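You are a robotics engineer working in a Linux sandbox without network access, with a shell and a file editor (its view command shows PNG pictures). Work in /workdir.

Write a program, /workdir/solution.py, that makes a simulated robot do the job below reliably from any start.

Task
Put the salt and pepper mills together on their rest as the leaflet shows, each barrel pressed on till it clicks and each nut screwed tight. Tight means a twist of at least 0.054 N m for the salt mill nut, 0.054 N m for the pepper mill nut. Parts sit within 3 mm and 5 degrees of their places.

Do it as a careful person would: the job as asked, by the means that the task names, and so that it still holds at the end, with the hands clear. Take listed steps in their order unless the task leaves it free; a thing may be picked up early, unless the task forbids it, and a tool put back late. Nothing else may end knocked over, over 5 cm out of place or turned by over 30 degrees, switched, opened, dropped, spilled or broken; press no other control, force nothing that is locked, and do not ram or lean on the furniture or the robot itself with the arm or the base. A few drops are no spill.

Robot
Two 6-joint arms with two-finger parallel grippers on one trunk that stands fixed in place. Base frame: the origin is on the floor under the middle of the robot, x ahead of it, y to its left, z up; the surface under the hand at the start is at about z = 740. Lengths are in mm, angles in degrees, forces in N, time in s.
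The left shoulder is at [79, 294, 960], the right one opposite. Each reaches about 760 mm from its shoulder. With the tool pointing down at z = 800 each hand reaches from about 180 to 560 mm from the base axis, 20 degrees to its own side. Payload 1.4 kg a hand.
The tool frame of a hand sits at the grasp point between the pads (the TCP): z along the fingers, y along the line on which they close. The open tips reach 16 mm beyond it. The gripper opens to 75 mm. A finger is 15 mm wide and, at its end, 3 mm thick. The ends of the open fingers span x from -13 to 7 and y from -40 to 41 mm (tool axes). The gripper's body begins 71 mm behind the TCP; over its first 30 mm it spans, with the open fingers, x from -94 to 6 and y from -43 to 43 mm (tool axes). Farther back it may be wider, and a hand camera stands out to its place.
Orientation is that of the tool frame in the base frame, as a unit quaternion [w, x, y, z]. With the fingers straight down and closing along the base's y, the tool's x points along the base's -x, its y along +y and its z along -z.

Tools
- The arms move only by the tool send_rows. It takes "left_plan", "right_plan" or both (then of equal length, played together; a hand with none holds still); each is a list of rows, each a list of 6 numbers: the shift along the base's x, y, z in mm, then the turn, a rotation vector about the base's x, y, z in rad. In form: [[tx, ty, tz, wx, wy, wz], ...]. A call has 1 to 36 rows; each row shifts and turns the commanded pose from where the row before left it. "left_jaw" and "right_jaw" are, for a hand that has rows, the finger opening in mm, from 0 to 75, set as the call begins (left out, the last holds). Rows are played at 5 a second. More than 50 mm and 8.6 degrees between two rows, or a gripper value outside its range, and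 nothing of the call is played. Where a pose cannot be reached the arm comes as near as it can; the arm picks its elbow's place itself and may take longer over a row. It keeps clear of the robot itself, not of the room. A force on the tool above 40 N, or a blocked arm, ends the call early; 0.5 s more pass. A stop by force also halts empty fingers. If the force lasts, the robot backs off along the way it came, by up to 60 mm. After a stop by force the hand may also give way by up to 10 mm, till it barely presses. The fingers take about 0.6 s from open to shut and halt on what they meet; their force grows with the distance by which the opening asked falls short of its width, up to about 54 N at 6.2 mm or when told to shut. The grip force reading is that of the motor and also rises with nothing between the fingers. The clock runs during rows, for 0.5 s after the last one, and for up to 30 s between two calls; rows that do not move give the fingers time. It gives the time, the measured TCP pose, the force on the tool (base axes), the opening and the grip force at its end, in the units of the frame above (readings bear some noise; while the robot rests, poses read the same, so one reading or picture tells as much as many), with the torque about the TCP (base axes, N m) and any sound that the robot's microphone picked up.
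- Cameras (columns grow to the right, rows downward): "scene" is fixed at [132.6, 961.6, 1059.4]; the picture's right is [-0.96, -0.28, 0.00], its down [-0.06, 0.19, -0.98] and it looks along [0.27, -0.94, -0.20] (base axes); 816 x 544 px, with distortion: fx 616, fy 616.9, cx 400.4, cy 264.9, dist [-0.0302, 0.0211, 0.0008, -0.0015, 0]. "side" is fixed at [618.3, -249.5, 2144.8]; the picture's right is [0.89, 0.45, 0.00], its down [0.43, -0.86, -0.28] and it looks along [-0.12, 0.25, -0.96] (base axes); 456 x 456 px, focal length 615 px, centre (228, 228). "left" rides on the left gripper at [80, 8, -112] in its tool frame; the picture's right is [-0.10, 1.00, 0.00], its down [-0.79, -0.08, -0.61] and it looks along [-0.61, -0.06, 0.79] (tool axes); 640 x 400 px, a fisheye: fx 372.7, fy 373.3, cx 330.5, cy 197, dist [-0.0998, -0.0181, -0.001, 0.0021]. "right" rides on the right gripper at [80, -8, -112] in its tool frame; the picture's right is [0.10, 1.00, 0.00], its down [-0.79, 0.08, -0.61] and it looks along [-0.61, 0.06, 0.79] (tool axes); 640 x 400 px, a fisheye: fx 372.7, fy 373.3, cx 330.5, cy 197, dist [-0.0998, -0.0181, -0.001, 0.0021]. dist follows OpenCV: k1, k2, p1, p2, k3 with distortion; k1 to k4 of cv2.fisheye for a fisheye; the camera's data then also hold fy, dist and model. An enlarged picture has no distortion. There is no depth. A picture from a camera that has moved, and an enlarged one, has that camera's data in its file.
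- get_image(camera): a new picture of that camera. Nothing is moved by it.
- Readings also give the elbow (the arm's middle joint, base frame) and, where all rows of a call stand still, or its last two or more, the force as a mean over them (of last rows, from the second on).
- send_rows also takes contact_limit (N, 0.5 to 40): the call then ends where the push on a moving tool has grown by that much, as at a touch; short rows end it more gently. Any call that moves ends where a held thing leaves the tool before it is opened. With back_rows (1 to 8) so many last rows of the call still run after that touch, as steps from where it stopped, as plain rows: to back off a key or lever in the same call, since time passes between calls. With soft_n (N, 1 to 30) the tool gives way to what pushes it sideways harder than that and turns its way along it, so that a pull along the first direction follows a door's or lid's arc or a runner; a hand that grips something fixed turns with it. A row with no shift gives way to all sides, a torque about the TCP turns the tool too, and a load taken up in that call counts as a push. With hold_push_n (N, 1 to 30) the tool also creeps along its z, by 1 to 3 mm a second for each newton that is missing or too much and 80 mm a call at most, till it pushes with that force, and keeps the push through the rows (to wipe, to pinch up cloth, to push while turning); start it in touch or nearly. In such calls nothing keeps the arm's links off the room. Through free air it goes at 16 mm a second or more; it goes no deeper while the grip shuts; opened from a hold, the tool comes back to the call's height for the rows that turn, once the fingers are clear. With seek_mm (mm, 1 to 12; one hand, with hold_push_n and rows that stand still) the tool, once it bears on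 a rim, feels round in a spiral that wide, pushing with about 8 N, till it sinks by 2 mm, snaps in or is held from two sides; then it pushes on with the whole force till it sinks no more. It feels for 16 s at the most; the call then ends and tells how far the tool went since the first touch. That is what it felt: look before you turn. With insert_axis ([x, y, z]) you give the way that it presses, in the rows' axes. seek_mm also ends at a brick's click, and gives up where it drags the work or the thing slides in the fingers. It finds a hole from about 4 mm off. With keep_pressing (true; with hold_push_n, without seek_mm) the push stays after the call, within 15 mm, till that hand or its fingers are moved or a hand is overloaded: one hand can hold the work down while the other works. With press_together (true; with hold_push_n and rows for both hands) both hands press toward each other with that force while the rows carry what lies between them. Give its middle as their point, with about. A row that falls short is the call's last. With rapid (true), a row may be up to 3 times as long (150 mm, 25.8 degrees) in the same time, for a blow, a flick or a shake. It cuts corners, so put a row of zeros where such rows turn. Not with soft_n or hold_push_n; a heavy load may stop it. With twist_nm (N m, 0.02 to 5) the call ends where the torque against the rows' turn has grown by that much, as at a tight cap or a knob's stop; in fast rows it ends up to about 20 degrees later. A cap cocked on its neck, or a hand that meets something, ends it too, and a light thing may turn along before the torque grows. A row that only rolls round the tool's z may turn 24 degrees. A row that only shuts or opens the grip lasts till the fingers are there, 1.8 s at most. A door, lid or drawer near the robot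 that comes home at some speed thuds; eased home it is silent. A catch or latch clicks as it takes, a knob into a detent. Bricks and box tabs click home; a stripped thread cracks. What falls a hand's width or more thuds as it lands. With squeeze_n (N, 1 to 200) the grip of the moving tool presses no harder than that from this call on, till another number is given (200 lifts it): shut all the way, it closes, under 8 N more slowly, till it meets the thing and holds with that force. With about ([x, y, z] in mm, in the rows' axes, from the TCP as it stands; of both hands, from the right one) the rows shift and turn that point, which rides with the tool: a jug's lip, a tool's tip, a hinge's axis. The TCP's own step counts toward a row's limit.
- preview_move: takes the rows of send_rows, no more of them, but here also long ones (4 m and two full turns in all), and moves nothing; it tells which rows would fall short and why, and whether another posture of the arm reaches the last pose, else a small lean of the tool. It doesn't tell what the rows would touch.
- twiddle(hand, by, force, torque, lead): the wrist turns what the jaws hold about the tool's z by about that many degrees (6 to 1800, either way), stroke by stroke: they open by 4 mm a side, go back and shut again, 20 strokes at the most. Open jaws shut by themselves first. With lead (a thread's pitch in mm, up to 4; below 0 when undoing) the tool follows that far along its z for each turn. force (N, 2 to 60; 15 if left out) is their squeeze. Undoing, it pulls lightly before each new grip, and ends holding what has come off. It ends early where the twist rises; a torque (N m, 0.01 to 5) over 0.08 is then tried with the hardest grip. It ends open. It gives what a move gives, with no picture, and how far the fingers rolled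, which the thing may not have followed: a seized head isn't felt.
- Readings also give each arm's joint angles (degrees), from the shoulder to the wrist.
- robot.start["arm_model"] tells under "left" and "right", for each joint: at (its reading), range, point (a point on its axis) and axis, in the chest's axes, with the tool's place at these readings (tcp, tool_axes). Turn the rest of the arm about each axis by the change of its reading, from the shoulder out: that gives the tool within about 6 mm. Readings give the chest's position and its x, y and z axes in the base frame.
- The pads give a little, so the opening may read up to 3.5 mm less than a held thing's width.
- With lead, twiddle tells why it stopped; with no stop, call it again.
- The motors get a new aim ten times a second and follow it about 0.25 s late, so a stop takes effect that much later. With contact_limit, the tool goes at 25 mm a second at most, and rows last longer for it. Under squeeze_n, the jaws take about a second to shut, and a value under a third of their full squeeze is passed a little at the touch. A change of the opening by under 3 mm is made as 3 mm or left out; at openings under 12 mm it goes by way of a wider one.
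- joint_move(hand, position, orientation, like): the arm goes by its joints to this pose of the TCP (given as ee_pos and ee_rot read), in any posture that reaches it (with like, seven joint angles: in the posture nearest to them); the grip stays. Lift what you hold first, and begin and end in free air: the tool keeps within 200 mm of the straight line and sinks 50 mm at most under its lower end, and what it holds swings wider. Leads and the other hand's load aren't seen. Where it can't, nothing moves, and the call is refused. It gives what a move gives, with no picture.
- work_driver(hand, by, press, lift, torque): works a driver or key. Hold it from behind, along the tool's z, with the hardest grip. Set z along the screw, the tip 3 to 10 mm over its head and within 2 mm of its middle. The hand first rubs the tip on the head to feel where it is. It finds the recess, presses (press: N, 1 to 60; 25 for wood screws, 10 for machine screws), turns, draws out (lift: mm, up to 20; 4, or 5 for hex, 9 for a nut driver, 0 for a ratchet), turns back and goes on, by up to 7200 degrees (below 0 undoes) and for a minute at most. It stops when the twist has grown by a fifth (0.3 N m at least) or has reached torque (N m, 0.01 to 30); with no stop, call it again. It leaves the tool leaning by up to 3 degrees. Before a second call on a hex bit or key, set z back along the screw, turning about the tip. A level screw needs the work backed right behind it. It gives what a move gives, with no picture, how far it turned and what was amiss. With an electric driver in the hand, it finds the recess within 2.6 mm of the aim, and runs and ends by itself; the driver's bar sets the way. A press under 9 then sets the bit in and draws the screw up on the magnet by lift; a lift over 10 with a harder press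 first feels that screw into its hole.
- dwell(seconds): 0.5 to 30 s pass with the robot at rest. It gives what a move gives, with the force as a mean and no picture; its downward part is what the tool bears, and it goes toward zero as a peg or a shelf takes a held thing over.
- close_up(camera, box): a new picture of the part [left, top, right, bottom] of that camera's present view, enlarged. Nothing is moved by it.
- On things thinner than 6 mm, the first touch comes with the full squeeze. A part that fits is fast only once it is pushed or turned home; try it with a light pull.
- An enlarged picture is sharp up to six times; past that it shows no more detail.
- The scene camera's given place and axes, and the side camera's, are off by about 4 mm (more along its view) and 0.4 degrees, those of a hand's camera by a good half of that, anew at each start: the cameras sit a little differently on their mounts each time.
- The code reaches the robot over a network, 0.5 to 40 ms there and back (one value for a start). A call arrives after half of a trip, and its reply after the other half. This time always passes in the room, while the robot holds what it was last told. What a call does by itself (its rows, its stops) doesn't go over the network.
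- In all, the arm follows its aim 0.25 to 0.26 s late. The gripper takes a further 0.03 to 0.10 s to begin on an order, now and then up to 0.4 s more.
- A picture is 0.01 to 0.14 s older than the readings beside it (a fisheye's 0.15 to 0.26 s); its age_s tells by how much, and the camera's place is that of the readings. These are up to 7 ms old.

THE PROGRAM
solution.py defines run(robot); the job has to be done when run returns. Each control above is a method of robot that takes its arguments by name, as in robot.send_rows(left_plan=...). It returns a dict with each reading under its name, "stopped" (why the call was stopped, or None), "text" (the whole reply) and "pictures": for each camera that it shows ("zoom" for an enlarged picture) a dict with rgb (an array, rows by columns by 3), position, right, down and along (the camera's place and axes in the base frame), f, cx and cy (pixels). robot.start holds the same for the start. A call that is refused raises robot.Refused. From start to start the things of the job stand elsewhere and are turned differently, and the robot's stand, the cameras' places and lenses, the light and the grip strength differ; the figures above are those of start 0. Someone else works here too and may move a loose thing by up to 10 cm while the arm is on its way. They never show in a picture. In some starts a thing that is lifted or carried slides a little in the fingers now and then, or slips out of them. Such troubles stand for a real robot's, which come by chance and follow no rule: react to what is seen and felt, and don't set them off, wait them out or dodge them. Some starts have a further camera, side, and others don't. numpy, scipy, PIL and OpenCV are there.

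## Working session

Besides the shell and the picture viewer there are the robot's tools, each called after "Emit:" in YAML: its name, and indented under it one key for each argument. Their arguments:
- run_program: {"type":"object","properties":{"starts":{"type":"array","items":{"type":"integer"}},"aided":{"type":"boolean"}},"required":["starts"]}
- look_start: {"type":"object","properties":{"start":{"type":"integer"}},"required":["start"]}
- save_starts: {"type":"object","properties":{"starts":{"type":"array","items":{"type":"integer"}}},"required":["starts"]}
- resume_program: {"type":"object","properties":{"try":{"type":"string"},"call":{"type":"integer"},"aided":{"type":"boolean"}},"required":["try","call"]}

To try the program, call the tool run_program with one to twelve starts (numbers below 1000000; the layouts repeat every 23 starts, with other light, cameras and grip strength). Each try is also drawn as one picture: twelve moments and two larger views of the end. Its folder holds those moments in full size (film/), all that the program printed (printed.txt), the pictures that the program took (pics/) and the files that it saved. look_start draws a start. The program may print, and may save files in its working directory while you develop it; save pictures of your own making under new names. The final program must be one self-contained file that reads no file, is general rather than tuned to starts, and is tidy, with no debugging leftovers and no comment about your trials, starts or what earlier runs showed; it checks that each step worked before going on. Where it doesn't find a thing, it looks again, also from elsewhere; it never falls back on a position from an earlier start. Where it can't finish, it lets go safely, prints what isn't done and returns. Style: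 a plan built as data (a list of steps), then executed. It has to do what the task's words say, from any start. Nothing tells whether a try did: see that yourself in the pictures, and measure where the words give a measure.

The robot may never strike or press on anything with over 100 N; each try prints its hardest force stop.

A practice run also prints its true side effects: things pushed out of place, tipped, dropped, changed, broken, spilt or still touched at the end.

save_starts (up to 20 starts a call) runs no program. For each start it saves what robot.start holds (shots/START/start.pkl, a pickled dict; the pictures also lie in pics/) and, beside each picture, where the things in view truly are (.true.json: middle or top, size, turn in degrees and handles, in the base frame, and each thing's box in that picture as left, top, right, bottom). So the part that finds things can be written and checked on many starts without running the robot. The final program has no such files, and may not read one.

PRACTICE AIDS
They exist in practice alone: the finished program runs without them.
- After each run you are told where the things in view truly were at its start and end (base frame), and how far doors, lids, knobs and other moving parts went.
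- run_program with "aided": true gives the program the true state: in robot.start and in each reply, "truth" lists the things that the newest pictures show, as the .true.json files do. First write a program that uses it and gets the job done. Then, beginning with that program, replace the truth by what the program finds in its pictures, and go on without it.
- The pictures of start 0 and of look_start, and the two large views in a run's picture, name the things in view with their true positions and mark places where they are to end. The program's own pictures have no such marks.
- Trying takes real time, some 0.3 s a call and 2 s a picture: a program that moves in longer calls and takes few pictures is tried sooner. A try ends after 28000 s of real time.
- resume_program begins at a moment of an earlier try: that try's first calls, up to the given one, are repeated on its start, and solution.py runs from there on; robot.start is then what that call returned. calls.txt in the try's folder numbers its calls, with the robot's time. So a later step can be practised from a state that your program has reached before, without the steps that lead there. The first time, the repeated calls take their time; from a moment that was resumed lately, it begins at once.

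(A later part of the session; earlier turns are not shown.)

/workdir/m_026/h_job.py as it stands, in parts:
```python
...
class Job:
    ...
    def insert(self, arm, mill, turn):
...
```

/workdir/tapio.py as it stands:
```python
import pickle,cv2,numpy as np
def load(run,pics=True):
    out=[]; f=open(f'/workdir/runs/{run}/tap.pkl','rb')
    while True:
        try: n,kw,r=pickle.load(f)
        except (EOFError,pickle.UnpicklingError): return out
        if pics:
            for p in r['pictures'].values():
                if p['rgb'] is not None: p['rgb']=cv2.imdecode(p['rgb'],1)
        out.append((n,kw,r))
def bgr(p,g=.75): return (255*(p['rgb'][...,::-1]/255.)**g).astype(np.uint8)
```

```bash
cd /workdir; sed -n 381,800p m/h_job.py
```

```text
            out = min((T[:3, 3] - shoulder(side) for side in SIDES), key=np.linalg.norm)
            onward = (wrap(BEARINGS[0] - np.arctan2(out[1], out[0]), np.pi) / (40 * DEG)) ** 2
        if kind == 'nut':
            motions = [motions[-1], *first_stroke(T[:3, 3])]
        return Place(shift(z=handling.slides) @ T, motions, self.standing(mill), onward)

    def on_axis(self, mill, part, guide, turn, height):
        """The upright pose of the part at a height above its seat, on the axis of the guide."""
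        seat = self.seat_pose(mill, part.kind)
        axis = self.rest.pose @ mill.recess if guide == 'rest' else mill.parts[guide].pose
        place = axis[:3, 3] + axis[:3, 2] * (seat[2, 3] + height - axis[2, 3]) / axis[2, 2]
        if part.kind in ('ring', 'head'):
            turn += wrap(heading(seat) - part.key - turn, part.shape.key_period)
        return shift(*place) @ spin(2, turn)

    def watchers(self, arm, drop):
        """Brings the idle hand, if it can, to where it sees the held part from the side and leaves it room to go down and turn."""
        idle, point = arm.other, arm.held.pose[:3, 3] - 10 * UP
        bearing = np.arctan2(*(point - shoulder(idle.side))[1::-1])
        way = shift(z=-drop * np.array([0, 0.5, 1])) @ arm.hand.pose
        with arm.stationed([*way, *(first_stroke(point) @ way[-1] if arm.held.kind == 'nut' else [])]):
            cost, T = self.planner.vantage(idle, point, 300, bearing, 40 * DEG, across=point - arm.camera.pose[:3, 3])
        note('watch', idle, cost, T, point, arm)
        if cost > 40:
            return []
        try:
            self.go(idle, T, 75)
        except NoPath:
            return []
        idle.hand.drift(1, 8)
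        return [idle]

    def line_up(self, arm, watchers, mill, guide, turn, height):
        """Brings the held part over the guide, by pictures that show both."""
        part, below = arm.held, self.rest if guide == 'rest' else mill.parts[guide]
        for _ in range(3):
            around = carry(part.pose, box_corners((-28, -28, -42), (28, 28, min(55, part.shape.height))))
            for thing, seen in zip((part, below), self.scene.look([arm, *watchers], part, below, frame=around)):
                if seen == GONE:
                    self.see(arm, thing)
            T = self.on_axis(mill, part, guide, turn, height) @ inverse(part.local)
            note('line_up', arm, T, part)
            miss = step_between(T @ part.local, part.pose)
            if np.linalg.norm(miss[:2]) < 2.5 and np.linalg.norm(miss[3:]) < 3 * DEG:
                return
            arm.glide(T, 4)
            arm.rebase(0.6)

    def insert(self, arm, mill, turn):
        part = arm.held
        entries, slides = PARTS[part.kind].entries, PARTS[part.kind].slides
        top = self.approach(part.kind)
        self.travel(arm, self.on_axis(mill, part, entries[0][1], turn, top + 6) @ inverse(part.local))
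        if part.kind == 'foot':
            self.see(arm, self.rest)
        if part.kind in ('ring', 'barrel'):
            self.line_up(arm, [], mill, 'shaft', turn, top)
            arm.glide(self.on_axis(mill, part, 'foot', turn, entries[0][0] + 16) @ inverse(part.local), contact_limit=9)
            arm.rebase(0.6)
        watchers = self.watchers(arm, self.above_seat_held(mill, part))
        arm.clicked = False
        for (entry, guide), (next_entry, next_guide) in itertools.pairwise([*entries, (None, None)]):
            height = max(self.above_seat_held(mill, part), entry + 9)
            self.line_up(arm, watchers, mill, guide, turn, min(top, height))

            def pose_at(height):
                return self.on_axis(mill, part, guide, turn, height)

            bottom = next_entry + 11 if next_guide else slides - 2.5 if part.kind == 'sleeve' else -1
            while self.lower(arm, pose_at, entry, bottom) and self.height(part, pose_at) > slides:
                on_loose_shaft = guide == 'shaft' and 'collar' not in mill.parts and self.height(part, pose_at) > entry - 5
                if on_loose_shaft or not self.wiggle(arm, pose_at, {'ring': 8 * DEG, 'head': 20 * DEG}.get(part.kind, 0)):
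                    raise Trouble(f'the {part.kind} is held up {self.height(part, pose_at):.0f} mm above its seat')
        note('met', arm, self.height(part, pose_at))
        self.leave(arm, mill, self.height(part, pose_at))
        if self.scene.look([*watchers, arm], part) != [THERE]:
            self.see(arm, part)
        note('seated', self, mill, part)

    def leave(self, arm, mill, height):
        """Leaves the held part in the mill, where it has come to this height above its seat. A nut is first started on its thread."""
        part, centre = arm.held, arm.held.pose[:3, 3]
        if part.kind == 'nut' and (height < 1.5 or np.hypot(*carry(inverse(mill.parts['head'].pose), centre[None])[0, :2]) > 4):
            raise Trouble('the nut has missed the shaft')
        mill.clicked |= part.kind == 'barrel' and arm.clicked
        self.seat(mill, part, max(height, 0) * (part.kind in ('barrel', 'nut')))
        arm.held = None
        if part.kind == 'nut':
            with suppress(Trouble):
                self.swing(arm, centre, arm.hand.pose, FIRST_STROKE, 3)
        self.let_go(arm)
        self.back_off(arm, 22)

    def seat(self, mill, part, height=0.0):
        """From now on the part is taken to be in the mill, at this height above its seat."""
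        base = mill.parts.get('foot', self.rest)
        local = mill.recess if base is self.rest else shift(z=PARTS[part.kind].seat + height)
        local = local @ spin(2, heading(inverse(base.pose @ local) @ part.pose))
        play = 0.6 if base is self.rest else 0.3
        lean = 0.8 if part.kind == 'shaft' else 4 if part.kind == 'barrel' and not mill.clicked else 2
        part.reset(base, local, spread(play, play, 0.5 + bool(height), 0.4, 0.4, 0))
        part.doubt = spread(play + 0.3, play + 0.3, 2 if part.kind == 'shaft' else 4, lean, lean, 0)
        mill.parts[part.kind] = part

    def unseat(self, part):
        for mill in self.mills.values():
            if mill.parts.get(part.kind) is part:
                del mill.parts[part.kind]

    def above_seat_held(self, mill, part):
        return part.pose[2, 3] - self.seat_pose(mill, part.kind)[2, 3]

    def above_seat(self, mill, kind):
        """How far the part was last seen above its seat; infinite if it is not on the mill's axis."""
        if kind not in mill.parts:
            return np.inf
        T = inverse(self.seat_pose(mill, kind)) @ mill.parts[kind].pose
        return T[2, 3] if np.hypot(*T[:2, 3]) < 4.5 and tilt(T) < (12 if kind == 'barrel' else 4.5) * DEG else np.inf

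    def is_fitted(self, mill, kind):
        """Whether the part was seen in its place, or the next one has gone on over it."""
        mill, kinds = self.mills[mill], list(PARTS)
        covered = kind in mill.parts and any(later in mill.parts for later in kinds[kinds.index(kind) + 1:])
        return covered or self.above_seat(mill, kind) < (PARTS[kind].slides if kind in ('barrel', 'nut') else 2.4)

    def fit_part(self, mill, kind):
        """Does one leg of a part's way: to the mill, or to a stop where it is taken anew."""
        mill = self.mills[mill]
        part, goal = self.choose_part(mill, kind), self.goal(mill, kind)
        self.empty_hands(but=part)
        arm = next((arm for arm in self.arms if arm.held), None)
        if arm is None:
            origin = Place(part.keyed_pose, [shift(z=HOVER)], [part.parent] if part.parent else [], None)
            if kind in mill.parts:
                origin = goal._replace(pose=part.keyed_pose)
            arm, grasp = self.planner.plan(part, origin, goal)
            if not (self.come_down_on(arm, part, grasp) and self.grip(arm, part)):
                return
        self.lift(arm)
        if not self.sees(arm, part):
            return self.put_aside(arm)
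        place, T = self.planner.choose_place(arm, goal)
        if place is goal:
            self.insert(arm, mill, heading(T))
        else:
            self.set_down(arm, T)

    def press_barrel(self, mill):
        """Grips the barrel by its top, sets it upright and pushes it down till it clicks.

        One that clicks in askew is pressed once more; one that will not click is set onto its catches anew.
        """
        mill = self.mills[mill]
        barrel, had_clicked = mill.parts['barrel'], mill.clicked
        self.empty_hands()

        def upright():
            height = 9 if mill.presses % 3 == 2 and not had_clicked else self.above_seat(mill, 'barrel')
            return self.on_axis(mill, barrel, 'foot', heading(barrel.pose), height)

        arm, grasp = self.planner.presser(barrel, upright(), self.standing(mill))
        if not self.come_down_on(arm, barrel, grasp) or not self.is_fitted(mill.name, 'barrel'):
            return
        arm.shut(200)
        if not arm.has(barrel):
            raise Trouble('the top of the barrel is not between the fingers')
        arm.clicked = False
        try:
            self.press(arm, upright() @ inverse(barrel.pose) @ arm.hand.pose)
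        finally:
            mill.presses, mill.clicked, mill.latched = mill.presses + 1, had_clicked or arm.clicked, had_clicked
            self.seat(mill, barrel, 0 if mill.clicked else np.clip(self.above_seat(mill, 'barrel'), 0, 8))
        self.let_go(arm)
        self.back_off(arm, HOVER)
        self.see(arm, barrel)
        mill.clicked = self.above_seat(mill, 'barrel') < (3.5 if mill.clicked else 1.5)
        mill.latched = mill.clicked and (had_clicked or tilt(barrel.pose) < 1.1 * DEG)
        note('seated', self, mill, barrel)

    @staticmethod
    def press(arm, T):
        """Pushes down from the pose, harder and harder till just after a click, and steers against straying sideways."""
        arm.glide(T, 3)
        steer = np.zeros(3)
        for push in range(2, 31, 2):
            clicked = arm.clicked
            arm.play([arm.joints(shift(*steer) @ T, push, np.zeros(3))])
            miss, lag = arm.miss(T), np.linalg.norm((arm.sent - arm.hand.pose)[:3, 3])
            note('press', push, miss, tw(step_between(T, arm.hand.pose))[3:], arm.wrench, 'lag', lag.round(), steer[:2])
            astray = np.hypot(*miss[:2])
            if clicked or astray > 7.5 or miss[2] < -16 or lag > 112:
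                return
            steer[:2] -= unit(miss[:2]) * max(astray - 1.5, 0)

    @staticmethod
    def swing(arm, centre, T, angle, push):
        """Swings the hand from the pose T clockwise round the upright line through the centre, pushing down."""
        with suppress(Slip):
            arm.move([arm.joints(P, push) for P in swung(centre, np.linspace(0, -angle, 16)) @ T], 44, 1)

    def stroke(self, arm, nut, on_nut, angle, squeeze):
        """Comes down on the nut, turns it and goes back to over it; gives the twist at the end of the turn in N mm."""
        centre = nut.pose[:3, 3]
        T = shift(*centre) @ on_nut
        arm.glide(T, 8)
        arm.settle(T)
        arm.shut(squeeze)
        if not arm.has(nut):
            raise Trouble('the nut is not between the fingers')
        self.swing(arm, centre, T, angle, 1.5)
        loaded, done = arm.wrench[5], heading(arm.hand.pose @ inverse(T))
        arm.open(NUT_JAW)
        twist = loaded - max(arm.wrench[5], 0)
        note('turned', f'sq {squeeze} by {-done / DEG:.0f} Mz {loaded:.0f} {arm.wrench[5]:.0f}', arm.miss(swung(centre, done) @ T), truth(centre, 4)[-260:] if STATE.get('truth') else '')
        arm.move([arm.joints(P) for P in shift(z=OVER_NUT) @ swung(centre, np.linspace(done, 0, 8)) @ T], 44)
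        arm.rebase(0.5)
        return twist

    def run_down_nut(self, mill):
        """Screws the nut down onto the head while the other hand watches the gap close."""
        mill = self.mills[mill]
        head, nut = mill.parts['head'], mill.parts['nut']
        self.clear_hands()
        watcher, view, arm, T, angle = self.planner.two_hands(self.planner.side_views, nut, nut, self.standing(mill), 150 * DEG)
        on_nut = shift(*-nut.pose[:3, 3]) @ T
        self.go(watcher, view, 75)
        self.see(watcher, head)
        self.go(arm, shift(z=OVER_NUT) @ T, NUT_JAW)
        self.see(arm, nut)
        least, in_vain = np.inf, 0.0
        while True:
            nut.loosen(spread(0.1, 0.1, 0.7, 0.1, 0.1, 0))
            if self.scene.look([watcher, arm], head, nut, doubt=0)[1] == GONE:
                self.see(arm, nut)
            gap = (inverse(head.pose) @ nut.pose)[2, 3] - head.shape.height
            note('gap', round(gap, 2))
            if gap < least - 0.3:
                least, in_vain = gap, 0.0
            if gap < 0.3 or in_vain > 400 * DEG:
                break
            self.stroke(arm, nut, on_nut, angle, 10)
            in_vain += angle
        if gap > 1.5:
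            raise Trouble('the nut does not go down')
        mill.snug = True

    def reach_round(self, arm, head, T):
        """Puts the open fingers round the head from the side."""
        on_head = shift(*-head.pose[:3, 3]) @ T
        self.travel(arm, T @ shift(z=-BACK_OFF), 75)
        for back in (22, 0):
            self.see(arm, head)
            T = shift(*head.pose[:3, 3]) @ on_head @ shift(z=-back)
            arm.glide(T, 6)
            arm.rebase()
        arm.settle(T, tolerance=0.8)

    def tighten_nut(self, mill):
        """One hand holds the head. The other turns the nut till it slips in the fingers, twice, at well over the twist asked for."""
        mill = self.mills[mill]
        head, nut = mill.parts['head'], mill.parts['nut']
        self.clear_hands()
        holder, hold, arm, T, angle = self.planner.two_hands(self.planner.side_grips, head, nut, self.standing(mill), 60 * DEG)
        on_nut = shift(*-nut.pose[:3, 3]) @ T
        self.reach_round(holder, head, hold)
        holder.shut(32)
        if not holder.has(head):
            raise Trouble('the head is not between the fingers')
        mill.parts['foot'].loosen(spread(0.4, 0.4, 0.1, 0.5, 0.5, 0))
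        self.go(arm, shift(z=OVER_NUT) @ shift(*nut.pose[:3, 3]) @ on_nut, NUT_JAW)
        self.see(arm, nut)
        squeeze, twists = 24, []
        while not mill.tight and len(twists) < 20:
            twists.append(self.stroke(arm, nut, on_nut, angle, squeeze))
            mill.tight = len(twists) > 1 and min(twists[-2:]) > SURE_TWIST
            if twists[-1] <= SURE_TWIST:
                squeeze = min(squeeze + (9 if twists[-1] > TIGHT else 2), 54)
            self.scene.look([arm], nut, doubt=0)
        self.park(arm)
        holder.open(75)
        holder.glide(holder.hand.pose @ shift(z=-BACK_OFF))
        mill.parts['foot'].loosen(spread(0.4, 0.4, 0.1, 0.5, 0.5, 0))
        self.see(holder, head)
        note('seated', self, mill, nut)

    def look_over(self):
        """A last look, which shows that both mills still stand as they were built."""
        for mill in self.mills.values():
            arm, T = self.view_of(mill.parts['head'].centre, 260)
            self.travel(arm, T, 75)
            for kind in ('head', 'nut'):
                self.see(arm, mill.parts[kind])
        self.looked_over = True

    # -- troubles

    def unload(self):
        """Takes the push off the hands and sees what they still hold. A loose part is lifted clear, anything else is let go."""
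        for arm in self.arms:
            if not arm.parked:
                arm.relax(2)
                if arm.held and not arm.has(arm.held):
                    self.lose(arm.held)
                    arm.held = None
                if arm.held:
                    self.lift(arm)
                elif not arm.jaw:
                    self.let_go(arm)

    def recover(self, afresh):
        """Unloads the hands and finds again what was lost. afresh asks that what is held be put aside, so that it is taken anew."""
        self.unload()
        if afresh or self.scene.lost:
            self.empty_hands()
        while self.scene.lost:
            self.seek(self.scene.lost[0])

    def clear_hands(self):
        self.empty_hands()
        lower = min(self.arms, key=lambda arm: arm.hand.pose[2, 3] + 1000 * arm.parked)
        if not lower.parked:
            self.travel(lower, parking(lower.side))
            lower.parked = True

    def withdraw(self):
        self.unload()
        self.clear_hands()

    def undone(self, plan):
        return [step for step in plan if not step.check(self, *step.arguments)]

    def work(self, plan):
        """Works at the first step that is not done, till all are; if one cannot be done, gives the reason."""
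        tries, troubles, troubled, reason = Counter(), Counter(), False, None
        while self.undone(plan):
            step = self.undone(plan)[0]
            note('step', self, step, tries[step])
            if not tries[step]:
                reason, self.planner.shunned = 'it did not come out right', []
            tries[step] += 1
            if tries[step] > ATTEMPTS:
                return reason
            try:
                if troubled:
                    self.recover(afresh=troubles[step] % 3 == 2 and 'shaft' not in step.arguments)
                    troubled = False
                    step = self.undone(plan)[0]
                step.action(self, *step.arguments)
            except Hopeless as end:
                return str(end)
            except self.troubles as trouble:
                note('TROUBLE', trouble)
                self.planner.shun_latest()
                reason, troubled = str(trouble), True
                troubles[step] += 1


Step = namedtuple('Step', 'words action check arguments')
FINISHES = {'barrel': [('press home', Job.press_barrel, lambda job, mill: job.mills[mill].latched)],
            'nut': [('screw down', Job.run_down_nut, lambda job, mill: job.mills[mill].snug),
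                    ('tighten', Job.tighten_nut, lambda job, mill: job.mills[mill].tight)]}
PLAN = [Step('find the rest', Job.find_rest, Job.has_rest, ()),
        Step('calibrate the arms', Job.calibrate, lambda job: job.calibrated, ()),
        Step('find the parts', Job.find_parts, lambda job: not job.scene.sorting, ())]
for kind, mill in itertools.product(PARTS, ('salt', 'pepper')):
    PLAN.append(Step(f"fit the {mill} mill's {kind}", Job.fit_part, Job.is_fitted, (mill, kind)))
    for verb, action, check in FINISHES.get(kind, []):
        PLAN.append(Step(f"{verb} the {mill} mill's {kind}", action, check, (mill,)))
PLAN.append(Step('look the mills over', Job.look_over, lambda job: job.looked_over, ()))
PLAN.append(Step('take the hands away', Job.withdraw, lambda job: all(arm.parked and not arm.held for arm in job.arms), ()))


def run(robot):
    job = Job(robot)
    reason = job.work(PLAN)
    if not reason:
        print('Both mills are put together.')
        return
    undone = job.undone(PLAN[:-1])
    job.scene.lost.clear()
    job.work(PLAN[-1:])
    print(f'Stopped because {reason}. Not done:', '; '.join(step.words for step in undone + job.undone(PLAN[-1:])))
```

```bash
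cd /workdir; cat dev.py x5.py build.py ck.py; cat /tmp/nutmet.py; cat cmdp.py
```

```text
# ---- development harness (never part of the final program)
import pickle, time, sys, io, os, traceback
np.set_printoptions(precision=1,suppress=True,linewidth=220)
T0=time.time(); LOG=None; STATE=dict(view=None,n=0,im=None,tap=None)
def log(*a):
    global LOG
    if LOG is None: LOG=open('log.txt','w')
    t=STATE['tap']; print(f"[{t.n if t else 0}]",*a,file=LOG,flush=True)
class Tap:
    def __init__(s,robot,n=0):
        s.robot=robot; s.start=robot.start; s.Refused=robot.Refused; s.f=open('tap.pkl','wb'); s.n=n; s.t={}; STATE['tap']=s; s.clock=0
        s.put('start',{},robot.start)
    def put(s,name,kw,r):
        r=dict(r); r['pictures']={k:dict(v,rgb=None) for k,v in r.get('pictures',{}).items()}
        pickle.dump((name,kw,r),s.f); s.f.flush()
    def __getattr__(s,name):
        def call(**kw):
            t=time.time(); r=getattr(s.robot,name)(**kw); s.n+=1; a=s.t.setdefault(name,[0,0]); a[0]+=1; a[1]+=round(time.time()-t,1)
            s.put(name,kw,r); s.clock=r.get('clock',s.clock)
            if r.get('truth'): STATE['truth']=r['truth']
            extra=[l for l in r['text'].split('\n') if re.search('sound|click|thud|crack|leant|reach|slid|left the|heard',l)]
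            if r['stopped'] or (extra and name!='preview_move'): log('!!',name,r['stopped'],' | '.join(extra)[:300])
            return r
        return call
def canvas(view):
    if STATE['view'] is not view:
        STATE['view']=view; STATE['n']+=1; STATE['im']=(255*(view.rgb[...,::-1]/255.)**.7).astype(np.uint8).copy(); STATE['row']=0
    return STATE['im']
def draw(view,T,points,col,text=None):
    im=canvas(view)
    for u in view.project(carry(T,points)): im[max(0,min(639,int(u[1]+.5))):int(u[1]+2.5),max(0,int(u[0]+.5)):int(u[0]+2.5)]=col
    if text: STATE['row']+=1; cv2.putText(im,text,(4,640-20*STATE['row']+10),0,.65,(0,255,255),2)
    os.makedirs('v',exist_ok=True); cv2.imwrite(f"v/{STATE['n']:03d}.jpg",im,[cv2.IMWRITE_JPEG_QUALITY,85])
def tw(x): return np.r_[x[:3],np.degrees(x[3:])]
def truth(near,radius=45):
    t=STATE.get('truth') or []
    if isinstance(t,dict): t=t.get('things',[])
    return ' '.join(f"{x['name'].split()[-1]}({x['centre'][0]},{x['centre'][1]},{x['centre'][2]} y{x['yaw']} t{x['tilt']})" for x in t if 'centre' in x and np.hypot(*(np.array(x['centre'][:2])-near[:2]))<radius)
def note(tag,*a):
    if tag=='TROUBLE': STATE['troubles']=STATE.get('troubles',0)+1
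    if tag=='observe':
        arm,view,thing,F,moved=a; d=step_between(thing.pose,arm.camera.pose@F.pose)
        draw(view,F.pose,F.points,(0,255,0) if F.support>.3 else (0,0,255),f'{thing.kind} {F.support:.2f}')
        log(f"v{STATE['n']} {arm.side[0]} see {thing.kind} {F.support:.2f} s{F.surprise:.0f} n{len(F.points)} d{tw(d)[:5]}",'MOVED' if moved else '')
    elif tag=='key':
        view,thing,T,votes=a; draw(view,T,thing.shape.key_edges(inverse(T)[:3,3],thing.key).points,(255,0,255))
        v=np.roll(votes,-votes.argmax()); log(f"    key {thing.key/DEG:.1f} now {votes.argmax()*.5:.1f} peak {votes.max():.0f} next {v[16:-16].max():.0f} world {heading(thing.keyed_pose)/DEG:.1f}")
    elif tag=='inspect':
        hint,best,close=a; canvas(close); draw(close,np.eye(4),np.zeros((0,3)),0,f'hint {hint.kind} {hint.support:.2f}')
        log(f"v{STATE['n']} inspect {hint.kind} {hint.support:.2f} at {hint.pose[:2,3]} ->",[(b.kind,round(float(b.support),2),round(float(b.evidence),1)) for b in best[:3]])
    elif tag=='things':
        for t in sorted(a[0].scene.things,key=lambda t:t.kind): log('THING',t.kind,t.centre,f'key {heading(t.keyed_pose)/DEG:.0f} sup',np.round(t.supports,2).tolist(),f'tone {t.tone:.2f}',np.round(t.tones,2).tolist())
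        for arm in a[0].arms: log(arm.side,*(arm.hand.errors/Hand.UNITS)[:2],arm.camera.local[:3,3])
        cv2.imwrite('busy.png',cv2.resize(np.clip(a[0].scene.busy.reshape(66,-1)*2500,0,255).astype(np.uint8)[::-1,::-1],None,fx=5,fy=5,interpolation=0))
    elif tag=='plan':
        part,arm,g,c1,c=a; log(f'PLAN {part.kind} at {part.centre} {arm.side} pitch {PITCHES[tuple(g)]/DEG:.0f} bearing {BEARINGS[tuple(g)]/DEG:.0f} pick {c1:.1f} total {c:.1f}')
    elif tag=='grip':
        arm,part=a; log('grip',part.kind,arm.opening,'force',arm.wrench[:3],'pads on part',carry(inverse(part.pose)@arm.hand.pose,GRIP_POINT[None])[0])
    elif tag=='lower':
        arm,h,T,push=a; log(f'  lower {h:.1f} p{push:.0f} miss',arm.miss(T,arm.held.local[:3,3]),'F',arm.wrench[:3])
    elif tag=='line_up':
        arm,T,part=a; log('line_up miss',arm.miss(T,part.local[:3,3]),'turn',tw(step_between(T,arm.hand.pose))[3:])
    elif tag=='wiggle': log('  wiggle',f'{a[1]:.1f} -> {a[2]:.1f}',a[0].wrench[:3])
    elif tag=='stroke': c=a[0]; log(f'STROKE hold {c[0].side} pitch {np.degrees(np.arccos(-c[1][2,2])):.0f} turn pitch {np.degrees(np.arccos(-c[3][2,2])):.0f} angle {c[4]/DEG:.0f} merit {a[1]:.0f}')
    elif tag=='watch':
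        idle,cost,T,point,arm=a; s1=point-(T@idle.camera.local)[:3,3]; s2=point-arm.camera.pose[:3,3]
        log(f'WATCH cost {cost:.1f} dist {np.linalg.norm(s1):.0f} from vertical {np.degrees(np.arccos(-unit(s1)[2])):.0f} own {np.degrees(np.arccos(-unit(s2)[2])):.0f} apart {np.degrees(np.arccos(unit(s1)@unit(s2))):.0f}')
    elif tag=='step':
        job,step,tries=a; k=PLAN.index(step)
        if not tries: checkpoint(job,k)
        if not tries or STATE.get('k')!=k: log('=====',k,step.words,f'clock {STATE["tap"].clock:.0f} real {time.time()-T0:.0f} cpu {time.process_time():.0f}')
        STATE['k']=k
        if time.time()-T0>STATE.get('limit',1e9): raise Hopeless('time is up')
    elif tag=='met': log('met',a[1])
    elif tag=='seated':
        job,mill,part=a; log('SEATED',mill.name,part.kind,tw(to_twist(inverse(job.seat_pose(mill,part.kind))@part.pose))[:3],f'tilt {tilt(part.pose)/DEG:.1f}','TRUE',truth(part.centre))
    else: log(tag,*a)
class Pk(pickle.Pickler):
    def persistent_id(s,o):
        if isinstance(o,Tap): return ('tap',)
        if o is STATE['tap'].Refused: return ('refused',)
        if o is Trouble: return ('cls','Trouble')
        if isinstance(o,type) and globals().get(o.__name__) is o and o.__name__ in ('Job','Mill','Scene','Belief','Thing','Frame','Hand','Arm','Planner','Place'): return ('cls',o.__name__)
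        if isinstance(o,(Hull,Lathe)): return ('shape',[k for k,v in SHAPES.items() if v is o][0])
class Un(pickle.Unpickler):
    def persistent_load(s,p): return STATE['tap'].Refused if p[0]=='refused' else STATE['tap'] if p[0]=='tap' else globals()[p[1]] if p[0]=='cls' else SHAPES[p[1]]
def checkpoint(job,name):
    for arm in job.arms: arm.reply=dict(arm.reply,pictures={})
    with open(f'ck_{name}.pkl','wb') as f: pickle.dump(STATE['tap'].n,f); Pk(f).dump(job)
def restore(robot,path):
    f=open(path,'rb'); n=pickle.load(f); Tap(robot,n); job=Un(f).load()
    return job
def run(robot):
    STATE['limit']=LAST
    if RESUME: job=restore(robot,f'/workdir/runs/{RESUME[0]}/ck_{RESUME[1]}.pkl')
    else: job=Job(Tap(robot))
    try:
        reason=job.work(PLAN)
        log('END',reason); print('FAIL' if reason else 'DONE',STATE['k'],reason)
        if reason: STATE['limit']=1e9; job.scene.lost.clear(); job.work(PLAN[-1:])
    except Exception as e:
        log(traceback.format_exc()[-1200:]); print('CRASH',STATE['k'],repr(e))
    print(f'real {time.time()-T0:.0f}',STATE['tap'].n,'calls; troubles',STATE.get('troubles',0))
import sys,glob,re
# usage: build.py final | build.py driver.py LAST [run step]
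src=''
for f in sorted(glob.glob('/workdir/m/[a-z]_*.py')):
    src+=re.sub(r'^from [a-z]_\w+ import \*\n','',open(f).read(),flags=re.M)
if sys.argv[1]=='final':
    src=re.sub(r'^ *note\(.*\)\n','',src,flags=re.M)
else:
    R=(sys.argv[3],int(sys.argv[4])) if len(sys.argv)>3 else None
    src+='\n'+open('/workdir/dev.py').read()+f'\nLAST={sys.argv[2]}\nRESUME={R!r}\n'+open('/workdir/'+sys.argv[1]).read()
    if R:
        import pickle; print('resume at call',pickle.load(open(f'/workdir/runs/{R[0]}/ck_{R[1]}.pkl','rb')))
open('/workdir/solution.py','w').write(src); compile(src,'solution.py','exec'); print(len(src.split('\n')),'lines')
# load a checkpoint offline: m,job=load('026_start31',22)
import sys,os,pickle,numpy as np
from replay import module
m=module(os.environ.get('SOL','/workdir/solution.py'))
class Dummy:
    class Refused(Exception): pass
    start={'pictures':{}}
def load(run,k):
    cwd=os.getcwd(); os.makedirs('/tmp/ckw',exist_ok=True); os.chdir('/tmp/ckw')
    job=m.restore(Dummy(),f'/workdir/runs/{run}/ck_{k}.pkl'); os.chdir(cwd); m.note=lambda *a:None
    return job
def show(job):
    for t in job.scene.things: print(t.kind,t.centre.round(),round(m.tilt(t.pose)/m.DEG))
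import cv2,glob
from tapio import load as tapload
def view_at(run,call):
    calls=tapload(run,False); files=sorted(glob.glob(f'/workdir/runs/{run}/pics/*_zoom.png'),key=lambda f:int(os.path.basename(f).split('_')[0]))
    n=sum(c[0]=='close_up' for c in calls); files=files[-n:]; k=sum(c[0]=='close_up' for c in calls[:call+1])-1
    assert calls[call][0]=='close_up'
    p=dict(calls[call][2]['pictures']['zoom'],rgb=cv2.imread(files[k])[...,::-1].copy()); return m.View(p)
import re,sys,glob
for f in sorted(glob.glob('/workdir/runs/02[36]_start*/log.txt')):
    step=None; out=[]; last=None; moved=[]
    for l in open(f):
        m=re.search(r'===== (\d+) (.*?) clock',l)
        if m: step=m.group(2); moved=[]
        if step and 'fit' in step and 'nut' in step:
            if 'see head' in l and 'MOVED' in l: moved.append(re.search(r'd\[(.*)\]',l).group(1).split()[3:])
            if ' lower ' in l: last=l
            if ' met ' in l: out.append(f"{step.split()[2]} {l.split()[0]} met {float(l.split()[-1]):.1f} {re.search(r'miss (\[.*?\])',last).group(1)} {moved}")
    for o in out: print(f.split('/')[-2],o)
# commanded vs measured pose: cmdp.py RUN FROM TO SIDE
import sys; sys.path.insert(0,'/workdir')
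import tapio, numpy as np
from scipy.spatial.transform import Rotation as R
np.set_printoptions(precision=1,suppress=True,linewidth=200)
L=tapio.load(sys.argv[1],False); side=sys.argv[4]
def meas(r): return np.array(r[side+'_ee_pos']),R.from_quat(np.roll(r[side+'_ee_rot'],-1))
p,q=meas(L[0][2])
for k,(n,kw,r) in enumerate(L):
    if side+'_plan' not in kw: continue
    for row in kw[side+'_plan']: p=p+row[:3]; q=R.from_rotvec(row[3:])*q
    mp,mq=meas(r)
    if int(sys.argv[2])<=k<=int(sys.argv[3]): print(k,len(kw[side+'_plan']),'cmd',p,'lag',mp-p,np.degrees((mq*q.inv()).as_rotvec()),'F',r[side+'_force'],r[side+'_opening'],r['stopped'] or '')
    if r['stopped']: p,q=mp,mq
```

```bash
cd /workdir; cat t_lost.py mock.py mk.sh ed.py lg.sh lr.sh tr.sh; ls runs | tail -15; df -h . | tail -1
```

```text
from ck import *
import cv2,time
def stage(job,run,call):
    calls=tapload(run,False)
    for k in range(call,0,-1):
        if calls[k][0]!='close_up':
            for a in job.arms: a.read(calls[k][2])
            break
    return job.arms[calls[call][1]['camera']=='left'],view_at(run,call)
if __name__=='__main__':
  for run,ks,P in (('026_start30',(871,912,921,926),(316,23,750)),('026_start28',(983,985,988,998,1038,1048),(461,80,770))):
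    job=load(run,19); sc=job.scene; nut=job.choose_part(job.mills['salt'],'nut'); sc.lose(nut)
    for k in ks:
        arm,v=stage(job,run,k)
        for t in sc.things:
            if t.kind in('rest','holder'): sc.observe(arm,v,t,0.6)
        p=tapload(run,False)[k][2]['pictures']['zoom']; 
        d=m.detect; res=[]
        def det(*a):
            r=d(*a); res.append((round(m.tilt(a[4])/m.DEG),[(i,round(float(s),2)) for i,(s,T) in enumerate(r) if np.hypot(*(T[:2,3]-P[:2]))<22])); return r
        m.detect=det
        rest=[('nut',R) for R in m.SHAPES['nut'].restings]
        for near in (None,np.array(P,float)):
            res.clear(); S=sc.sightings(arm,v,rest,near)
            print(run[-2:],k,'near' if near is not None else 'wide',[r for r in res if r[1]],[(round(m.tilt(s.pose)/m.DEG),round(float(s.support),2)) for s in S if np.hypot(*(s.pose[:2,3]-P[:2]))<22])
        m.detect=d
# kinematic dry run of the plan on the true layouts: no pictures, no contacts
import sys,os,pickle,time,numpy as np
from replay import module
from lay import things
m=module(os.environ.get('SOL','/workdir/solution.py'))
from scipy.spatial.transform import Rotation
class Mock:
    class Refused(Exception): pass
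    def __init__(s,st):
        s.start=pickle.load(open(f'/workdir/shots/{st}/start.pkl','rb')); s.r=dict(s.start,stopped=None,text='heard: snap',pictures={}); s.rows=0; s.calls=0
        s.T={side:m.forward(side,m.joint_readings(side,s.start)) for side in m.SIDES}; s.width=20
    def send_rows(s,**kw):
        s.calls+=1
        for side in m.SIDES:
            if f'{side}_plan' not in kw: continue
            k=3 if kw.get('rapid') else 1
            for row in kw[f'{side}_plan']:
                s.rows+=1
                if np.linalg.norm(row[:3])>50*k or np.linalg.norm(row[3:])>.15*k: raise s.Refused(str(row))
                s.T[side]=m.pose(s.T[side][:3,3]+row[:3],Rotation.from_rotvec(row[3:]).as_matrix()@s.T[side][:3,:3])
            T=s.T[side]; q,room=m.joints_for(side,T)
            s.r=dict(s.r); s.r[f'{side}_joint angles']=np.insert(np.degrees(q),2,0); s.r[f'{side}_ee_pos']=T[:3,3]; s.r[f'{side}_ee_rot']=np.roll(Rotation.from_matrix(T[:3,:3]).as_quat(),1)
            if f'{side}_jaw' in kw: s.r[f'{side}_opening']=kw[f'{side}_jaw'] or (51 if getattr(s,'wide',0)==side and kw['squeeze_n']==32 else s.width)
            if f'{side}_jaw' in kw: s.r[f'{side}_moment']=[0,0,0.2*(kw[f'{side}_jaw']==0)]
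        return s.r
def setup(st,quiet=True):
    robot=Mock(st); job=m.Job(robot); sc=job.scene; T=things(st); rng=np.random.default_rng(st)
    sc.look=lambda arm,*t,**k:[m.THERE]*len(t)
    for t in T:
        kind=t['name'].split()[-1]
        if kind not in m.SHAPES: continue
        c=t['centre']; P=m.shift(c[0],c[1],740)@m.spin(2,np.radians(t['yaw']))@m.SHAPES[kind].restings[kind=='barrel']
        if kind=='shaft': P=m.shift(c[0],c[1],753)
        x=sc.add(kind,None,P,m.lying(P,1,1),m.lying(P,8,6)); x.tones=[(float('salt' in t['name']),1)]
    a,b=[x.pose[:3,3] for x in sc.of_kind('shaft')]
    h=sc.add('holder',None,m.shift(*((a+b)/2-[0,0,13]))@m.spin(2,np.arctan2(*(a-b)[1::-1])),m.spread(1,1,1,1,1,1),m.spread(1,1,1,1,1,1))
    for x in sc.of_kind('shaft'): x.hang_on(h)
    for kind in m.PARTS:
        while len(sc.of_kind(kind))<2:
            p=np.r_[rng.uniform(300,650),rng.uniform(-350,350),740]
            if np.linalg.norm(m.skins(sc.things)[:,:2]-p[:2],axis=1).min()>50:
                x=sc.add(kind,None,m.shift(*p)@m.SHAPES[kind].restings[kind=='barrel'],m.spread(1,1,1,1,1,1),m.spread(1,1,1,1,1,1)); x.tones=[(0.5,1)]
    sc.busy[:]=0; job.planner.take_stock(); sc.sorting=False
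    g=m.Job.grip
    def grip(arm,part): robot.width=m.PARTS[part.kind].width-1; return g(job,arm,part)
    job.grip=grip; job.leave=lambda arm,mill,h:m.Job.leave(job,arm,mill,4.5 if arm.held.kind=='nut' else h)
    return robot,job
if __name__=='__main__':
    for st in map(int,sys.argv[1].split(',')):
        robot,job=setup(st); out=[]; t0=time.time()
        def note(tag,*a):
            if tag=='plan': out.append(f'{a[0].kind[:3]}:{a[1].side[0]}{m.PITCHES[tuple(a[2])]/m.DEG:.0f}/{a[4]:.0f}')
            if tag=='place' and not a[1]: out.append('STOP')
            if tag=='stroke': c=a[0]; out.append(f'[hold {c[0].side[0]}{np.degrees(np.arccos(-c[1][2,2])):.0f} turn {np.degrees(np.arccos(-c[3][2,2])):.0f} {c[4]/m.DEG:.0f} m{a[1]:.0f}]')
            if tag=='watch':
                idle,cost,T,point,arm=a; s1=point-(T@idle.camera.local)[:3,3]; s2=point-arm.camera.pose[:3,3]; out.append(f'w{cost:.0f},{np.degrees(np.arccos(m.unit(s1)@m.unit(s2))):.0f}')
            if tag=='step' and 'press' in a[1].words: robot.width=50
            if tag=='step' and ('screw' in a[1].words or 'tighten' in a[1].words): robot.width=19
            if tag=='stroke' and a[0][4]<1.1 and not m.STATE.get('x'): robot.wide=a[0][0].side
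            if tag=='turned':
                for mill in job.mills.values():
                    if 'nut' in mill.parts and not mill.snug: mill.parts['nut'].local[2,3]-=1
            if tag=='seated': robot.wide=None
            if tag=='TROUBLE':
                out.append(f'<<{a[0]}>>')
                if len(sys.argv)>2: import traceback; traceback.print_exc()
        m.note=note; m.experiment=lambda *a:None
        r=job.work(m.PLAN[3:])
        if r: out.append('FAIL '+r)
        print(st,f'{time.time()-t0:.0f}s {robot.calls}c',' '.join(out),flush=True)
#!/bin/bash
(OMP_NUM_THREADS=1 python3 mock.py ${1:-0,1,2,3,4,5,6,7,8,9,10,11} > /tmp/a.txt 2>&1 &  OMP_NUM_THREADS=1 python3 mock.py ${2:-12,13,14,15,16,17,18,19,20,21,22} > /tmp/b.txt 2>&1; wait); cat /tmp/a.txt /tmp/b.txt | python3 -c "
import sys,re
for l in sys.stdin:
    l=re.sub(r' \w+:[lr]-?\d+/[0-6](?!\d)(?! STOP)','',l.rstrip()); l=re.sub(r'(<<[^>]*>>)(.*?\1)+',r'\1*',l); l=re.sub(r' w\d,\d+',str(),l); print(l[:330])"
def sub(f,a,b,n=1):
    f='/workdir/'+f; s=open(f).read(); assert s.count(a)==n,(f,a,s.count(a)); open(f,'w').write(s.replace(a,b))
def cut(f,a,b,new):
    "replace from the start of a up to the start of b"
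    f='/workdir/'+f; s=open(f).read(); assert s.count(a)==1,(f,a,s.count(a)); i=s.index(a); j=s.index(b,i+1) if b else len(s); open(f,'w').write(s[:i]+new+s[j:])
#!/bin/bash
# lg.sh run step [max lines]
sed -n "/===== $2 /,\$p" /workdir/runs/$1/log.txt | grep -v "^  File\|^    [a-z~^]\|^     *[~^]" | cut -c1-140 | grep -v "${4:-zzzz}" | head -${3:-100}
#!/bin/bash
# lr.sh run from to [exclude]
awk -F'[][]' -v a=$2 -v b=$3 '$2>=a && $2<=b' /workdir/runs/$1/log.txt | grep -v "${4:-zzzz}" | sed -E 's/ +/ /g; s/\[ /[/g' | cut -c1-${5:-150}
#!/bin/bash
# tr.sh RUN : troubles of all starts
for d in /workdir/runs/$1_start*; do awk -v s=${d##*start} '/=====/{k=$3} /TROUBLE|thud|crack|Traceback|END [a-z]/{sub(/TROUBLE /,""); l=substr($0,index($0,"]")+2); if(l!=p) print "s" s, "k" k, substr($0,1,'${2:-130}'); p=l}' $d/log.txt; done
024_start0
025_start0
025_start1
026_start23
026_start25
026_start26
026_start27
026_start28
026_start30
026_start31
026_start32
026_start36
026_start41
026_start42
026_start44
/dev/vda        252G   12G   71G  14% /
```

```bash
cd /workdir; python3 /tmp/nutmet.py | cut -c1-150; grep -h "SEATED.* nut" runs/026_start*/log.txt | cut -c1-90 | awk '{print}' | head -70
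```

```text
023_start1 salt [825] met 3.8 [0.5 1.5 3.2] []
023_start10 salt [834] met 4.5 [0.3 1.3 3.3] []
023_start10 pepper [1079] met 5.0 [-0.2 -0.5  3.4] []
023_start11 salt [922] met 4.3 [-0.4 -0.4  3.5] []
023_start11 pepper [1241] met 4.5 [0.1 0.6 3. ] []
023_start12 salt [936] met 4.4 [ 0.6 -0.8  3.2] []
023_start12 pepper [1194] met 4.5 [-0.2  0.6  2.9] []
023_start16 salt [984] met 5.2 [-1.1  1.4  3.3] []
023_start16 salt [1007] met 4.8 [-1.1 -1.1  3.7] []
023_start16 pepper [1376] met -1.2 [-8.1 -5.9  3.2] []
023_start17 salt [853] met 4.3 [0.7 0.3 2.8] []
023_start17 pepper [1120] met 4.7 [-0.1  0.4  3.8] []
023_start20 salt [911] met 4.5 [0.6 0.5 3.5] []
023_start20 pepper [1205] met 4.3 [0.4 0.5 3.2] []
023_start22 salt [850] met 4.0 [0.7 1.  2.8] []
026_start23 salt [899] met 5.0 [-0.5  0.6  3.5] []
026_start23 pepper [1241] met 4.9 [0.6 1.8 3.4] []
026_start25 salt [879] met 4.2 [0.7 0.6 3.4] [['4.8', '-1.5'], ['-6.1', '-4.4']]
026_start25 pepper [1158] met 5.0 [-0.2  0.1  3.1] [['0.5', '0.6'], ['-0.5', '-2.1']]
026_start27 salt [896] met 6.6 [1.7 0.1 3.3] [['-4.5', '-4.2'], ['-1.7', '-2.9']]
026_start27 pepper [1320] met 4.4 [-0.  -0.3  3.4] [['-3.4', '-1.9']]
026_start28 salt [964] met 6.3 [ 2.1 -2.3  2.8] [['6.', '-2.6']]
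026_start30 salt [833] met 7.2 [-0.1 -0.7  3. ] [['-0.4', '4.1'], ['4.1', '-2.4'], ['5.8', '-4.1']]
026_start31 salt [931] met 4.9 [ 0.3 -0.1  3.4] []
026_start32 salt [897] met 6.7 [ 0.7 -1.   3.4] [['-0.2', '-5.']]
026_start32 pepper [1177] met 4.9 [0.7 1.1 3.2] [['1.6', '-3.8'], ['-1.1', '3.2']]
026_start36 salt [879] met 6.8 [ 0.6 -0.4  3.2] [['-3.6', '-3.5'], ['-0.4', '-2.2']]
026_start36 pepper [1254] met 4.7 [-0.5 -1.7  3.5] [['-3.6', '2.4'], ['0.9', '-2.2']]
026_start41 salt [889] met 4.9 [ 0.5 -1.   3.3] [['-4.8', '-4.']]
026_start41 pepper [1141] met 5.0 [-1.5  0.4  3.9] [['-1.1', '4.4'], ['-0.9', '-3.8'], ['0.7', '3.6'], ['0.5', '-3.7']]
026_start42 salt [1149] met 5.4 [-0.5 -0.   2.9] [['-1.9', '4.5'], ['0.7', '-3.8']]
026_start42 pepper [1563] met 4.9 [ 0.8 -0.2  3.4] []
026_start44 salt [822] met 4.8 [-0.7  0.2  2.8] []
026_start44 pepper [1115] met 4.1 [0.1 0.1 2.7] []
[908] SEATED salt nut [ 0.7 -0.2  5.3] tilt 0.0 TRUE foot(406.0,18.0,767.0 y-41.0 t0) shaf
[1208] SEATED salt nut [ 0.8 -0.9  1.1] tilt 0.2 TRUE foot(406.0,18.0,767.0 y-43.0 t0) sha
[1250] SEATED pepper nut [1.2 1.  5.5] tilt 0.4 TRUE sleeve(310.0,-6.0,792.0 y68.0 t1) foo
[1557] SEATED pepper nut [-0.2  0.5  1.2] tilt 1.0 TRUE sleeve(308.0,-9.0,792.0 y4.0 t0) f
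[885] SEATED salt nut [ 0.5 -0.2  5.2] tilt 0.2 TRUE foot(501.0,118.0,767.0 y163.0 t0) sha
[1126] SEATED salt nut [ 0.1 -1.5  1.2] tilt 1.0 TRUE foot(501.0,117.0,767.0 y160.0 t0) sh
[1164] SEATED pepper nut [0.4 0.  5.9] tilt 0.1 TRUE sleeve(492.0,18.0,792.0 y175.0 t0) fo
[1438] SEATED pepper nut [ 0.9 -1.6  1.3] tilt 0.8 TRUE sleeve(493.0,18.0,792.0 y129.0 t0)
[902] SEATED salt nut [ 0.7 -0.   5.4] tilt 0.3 TRUE rest(480.0,-70.0,750.0 y-90.0 t0) foo
[1279] SEATED salt nut [-0.  -1.   0.8] tilt 0.5 TRUE rest(480.0,-70.0,750.0 y-90.0 t0) fo
[1326] SEATED pepper nut [1.  0.4 5.3] tilt 0.4 TRUE foot(490.0,-119.0,767.0 y31.0 t0) sha
[1603] SEATED pepper nut [ 1.1 -1.   1. ] tilt 0.3 TRUE foot(490.0,-120.0,767.0 y25.0 t0) 
[940] SEATED salt nut [ 0.7 -0.1  5.5] tilt 0.1 TRUE foot(483.0,84.0,767.0 y-20.0 t0) shaf
[1291] SEATED salt nut [-0.4  0.2  1.2] tilt 0.8 TRUE foot(483.0,85.0,767.0 y-23.0 t0) sha
[904] SEATED salt nut [-0.2  0.9  5.1] tilt 0.2 TRUE foot(514.0,151.0,767.0 y-11.0 t0) sha
[1135] SEATED salt nut [-0.3 -1.   1.9] tilt 0.7 TRUE foot(514.0,150.0,767.0 y-17.0 t0) sh
[1183] SEATED pepper nut [-0.2  0.6  5.1] tilt 0.2 TRUE foot(613.0,137.0,767.0 y170.0 t0) 
[1629] SEATED pepper nut [ 1.5 -0.4  0.5] tilt 0.4 TRUE foot(613.0,137.0,767.0 y-117.0 t0)
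[886] SEATED salt nut [0.8 0.8 5.3] tilt 0.8 TRUE foot(501.0,-32.0,767.0 y30.0 t0) shaft(5
[1220] SEATED salt nut [-0.2 -0.   1. ] tilt 1.0 TRUE foot(500.0,-33.0,767.0 y24.0 t0) sha
[1260] SEATED pepper nut [ 0.8 -0.4  5.4] tilt 0.3 TRUE sleeve(499.0,-132.0,792.0 y10.0 t0
[1698] SEATED pepper nut [-1.  -1.4  0.8] tilt 0.7 TRUE sleeve(498.0,-133.0,792.0 y-128.0 
[895] SEATED salt nut [0.5 0.9 5.4] tilt 0.1 TRUE foot(327.0,-28.0,767.0 y-130.0 t0) shaft
[1107] SEATED salt nut [1.1 2.7 1.8] tilt 0.8 TRUE foot(327.0,-28.0,767.0 y-131.0 t0) shaf
[1147] SEATED pepper nut [1.2 0.9 5.1] tilt 0.3 TRUE foot(428.0,-21.0,767.0 y28.0 t0) shaf
[1377] SEATED pepper nut [ 2.  -0.3  0.9] tilt 0.3 TRUE foot(428.0,-21.0,767.0 y27.0 t0) s
[1155] SEATED salt nut [0.5 0.3 6.1] tilt 0.2 TRUE foot(545.0,194.0,767.0 y168.0 t0) shaft
[1532] SEATED salt nut [-0.  -0.9  1.3] tilt 1.0 TRUE foot(545.0,193.0,767.0 y166.0 t0) sh
[1571] SEATED pepper nut [0.4 0.1 5.7] tilt 0.2 TRUE rest(535.0,144.0,750.0 y-90.0 t0) sle
[1857] SEATED pepper nut [ 0.1 -1.3  1.2] tilt 0.9 TRUE sleeve(547.0,94.0,792.0 y146.0 t0)
[829] SEATED salt nut [0.7 0.1 5.8] tilt 0.4 TRUE foot(490.0,60.0,767.0 y151.0 t0) shaft(4
[1075] SEATED salt nut [-1.4  1.8  0.9] tilt 1.3 TRUE foot(489.0,61.0,767.0 y146.0 t0) sha
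[1124] SEATED pepper nut [-0.6  0.3  5.1] tilt 0.2 TRUE sleeve(497.0,-39.0,792.0 y83.0 t0)
[1466] SEATED pepper nut [ 1.9 -0.6  0.7] tilt 0.2 TRUE sleeve(498.0,-39.0,792.0 y-12.0 t0
```

```bash
cd /workdir; cat > /tmp/trim.py <<'E'
# at each shut: the lag (command - measured) just before, the force, and the creep during the shut
import sys; sys.path.insert(0,'/workdir')
import tapio, numpy as np, glob, os
from scipy.spatial.transform import Rotation as R
np.set_printoptions(precision=1,suppress=True,linewidth=200)
for d in sorted(glob.glob('/workdir/runs/026_start*')):
    L=tapio.load(os.path.basename(d),False); out={'left':[],'right':[]}
    last=L[0][2]
    for k,(n,kw,r) in enumerate(L):
        if n=='send_rows':
            for side in out:
                if kw.get(side+'_jaw')==0:
                    lag=-np.sum(kw[side+'_plan'],0)[:3]
                    out[side].append((lag,np.array(last[side+'_force']),np.array(r[side+'_ee_pos'])-last[side+'_ee_pos']))
        if 'left_force' in r: last=r
    for side,o in out.items():
        if not o: continue
        lag,F,cr=map(np.array,zip(*o))
        print(d[-2:],side[0],len(o),'lag z pct',np.percentile(lag[:,2],[5,50,95]),'|lag xy|',np.percentile(np.hypot(*lag[:,:2].T),[50,95]),'Fz',np.percentile(F[:,2],[5,50,95]),'Fz>4',(F[:,2]>4).sum(),'creep',np.percentile(np.linalg.norm(cr,axis=1),[50,90,100]))
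E
python3 /tmp/trim.py
```

```text
23 l 23 lag z pct [-2.1  1.9  4.6] |lag xy| [1.9 3.5] Fz [-1.3  0.   0.8] Fz>4 0 creep [2.  3.  3.9]
23 r 42 lag z pct [-7.3 -2.6  3.3] |lag xy| [1.3 2.5] Fz [-1.5 -0.1  1.1] Fz>4 0 creep [2.1 5.2 6.4]
25 l 58 lag z pct [-2.8  2.9  5.3] |lag xy| [2.4 5.4] Fz [-1.1  0.   1.1] Fz>4 0 creep [1.8 3.3 4.2]
25 r 9 lag z pct [-2.1 -0.5  6.2] |lag xy| [1.5 2.6] Fz [-1.   0.1  1. ] Fz>4 0 creep [1.1 2.3 4. ]
27 l 7 lag z pct [-3.2 -1.1  5.7] |lag xy| [1.6 2.5] Fz [-1.1  0.1  0.7] Fz>4 0 creep [1.4 2.8 3. ]
27 r 72 lag z pct [-7.9 -1.2  4.1] |lag xy| [3.6 5. ] Fz [-1.2  0.1  1.1] Fz>4 0 creep [ 3.9  7.3 12.5]
28 l 17 lag z pct [-3.7 -2.1  3.9] |lag xy| [1.9 2.8] Fz [-0.6  0.   0.9] Fz>4 0 creep [1.3 2.7 2.9]
28 r 5 lag z pct [-3.2 -1.6  1.8] |lag xy| [1.1 2.3] Fz [-0.7  0.5  0.8] Fz>4 0 creep [1.5 1.6 1.7]
30 l 10 lag z pct [-4.2 -1.7  1.9] |lag xy| [1.4 2.7] Fz [-0.4  0.1  1. ] Fz>4 0 creep [1.3 1.9 2.3]
30 r 8 lag z pct [-2.4 -1.1  1.6] |lag xy| [2.2 2.8] Fz [-0.3  0.2  0.7] Fz>4 0 creep [1.4 2.2 2.3]
31 l 38 lag z pct [-2.2  3.6  5.6] |lag xy| [3.6 6.3] Fz [-1.1  0.1  0.9] Fz>4 0 creep [3.1 4.4 5.5]
31 r 6 lag z pct [-2.7  2.9  6.8] |lag xy| [2.4 3. ] Fz [-1.2 -0.6  0.7] Fz>4 0 creep [1.7 2.9 3.1]
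32 l 77 lag z pct [-3.8 -0.2  5.1] |lag xy| [4.  9.1] Fz [-1.1  0.   0.9] Fz>4 0 creep [3.4 6.6 7.7]
32 r 5 lag z pct [-5.  -4.3 -1.4] |lag xy| [1.8 2.4] Fz [-0.8 -0.3  0.9] Fz>4 0 creep [0.7 2.3 3.1]
36 l 16 lag z pct [-1.8  0.5  5.2] |lag xy| [1.4 2.8] Fz [-1.1 -0.2  0.9] Fz>4 0 creep [1.7 3.1 9.2]
36 r 69 lag z pct [-2.8  0.   4.5] |lag xy| [3.6 5.7] Fz [-1.  -0.2  1.3] Fz>4 0 creep [2.7 4.8 6.1]
41 l 12 lag z pct [-4.1 -1.7  3.3] |lag xy| [1.7 2.3] Fz [-0.7  0.5  1.4] Fz>4 0 creep [1.2 1.9 2.7]
41 r 51 lag z pct [-3.4 -0.2  2.8] |lag xy| [2.7 4.5] Fz [-0.6  0.2  1. ] Fz>4 0 creep [1.8 3.4 5. ]
42 l 84 lag z pct [-6.2 -1.1  4.3] |lag xy| [1.8 3.6] Fz [-1.2 -0.1  1.1] Fz>4 0 creep [2.1 4.7 7.2]
42 r 6 lag z pct [-10.8   0.7   5.3] |lag xy| [1.6 5. ] Fz [-1.6  0.   3.5] Fz>4 1 creep [1.6 2.5 2.9]
44 l 36 lag z pct [-2.6 -0.2  5.2] |lag xy| [2.4 6.6] Fz [-1.2  0.2  0.9] Fz>4 0 creep [2.5 5.2 5.9]
44 r 32 lag z pct [-4.   1.2  4.8] |lag xy| [2.4 4.7] Fz [-0.8 -0.1  0.9] Fz>4 0 creep [1.8 3.8 4.5]
```

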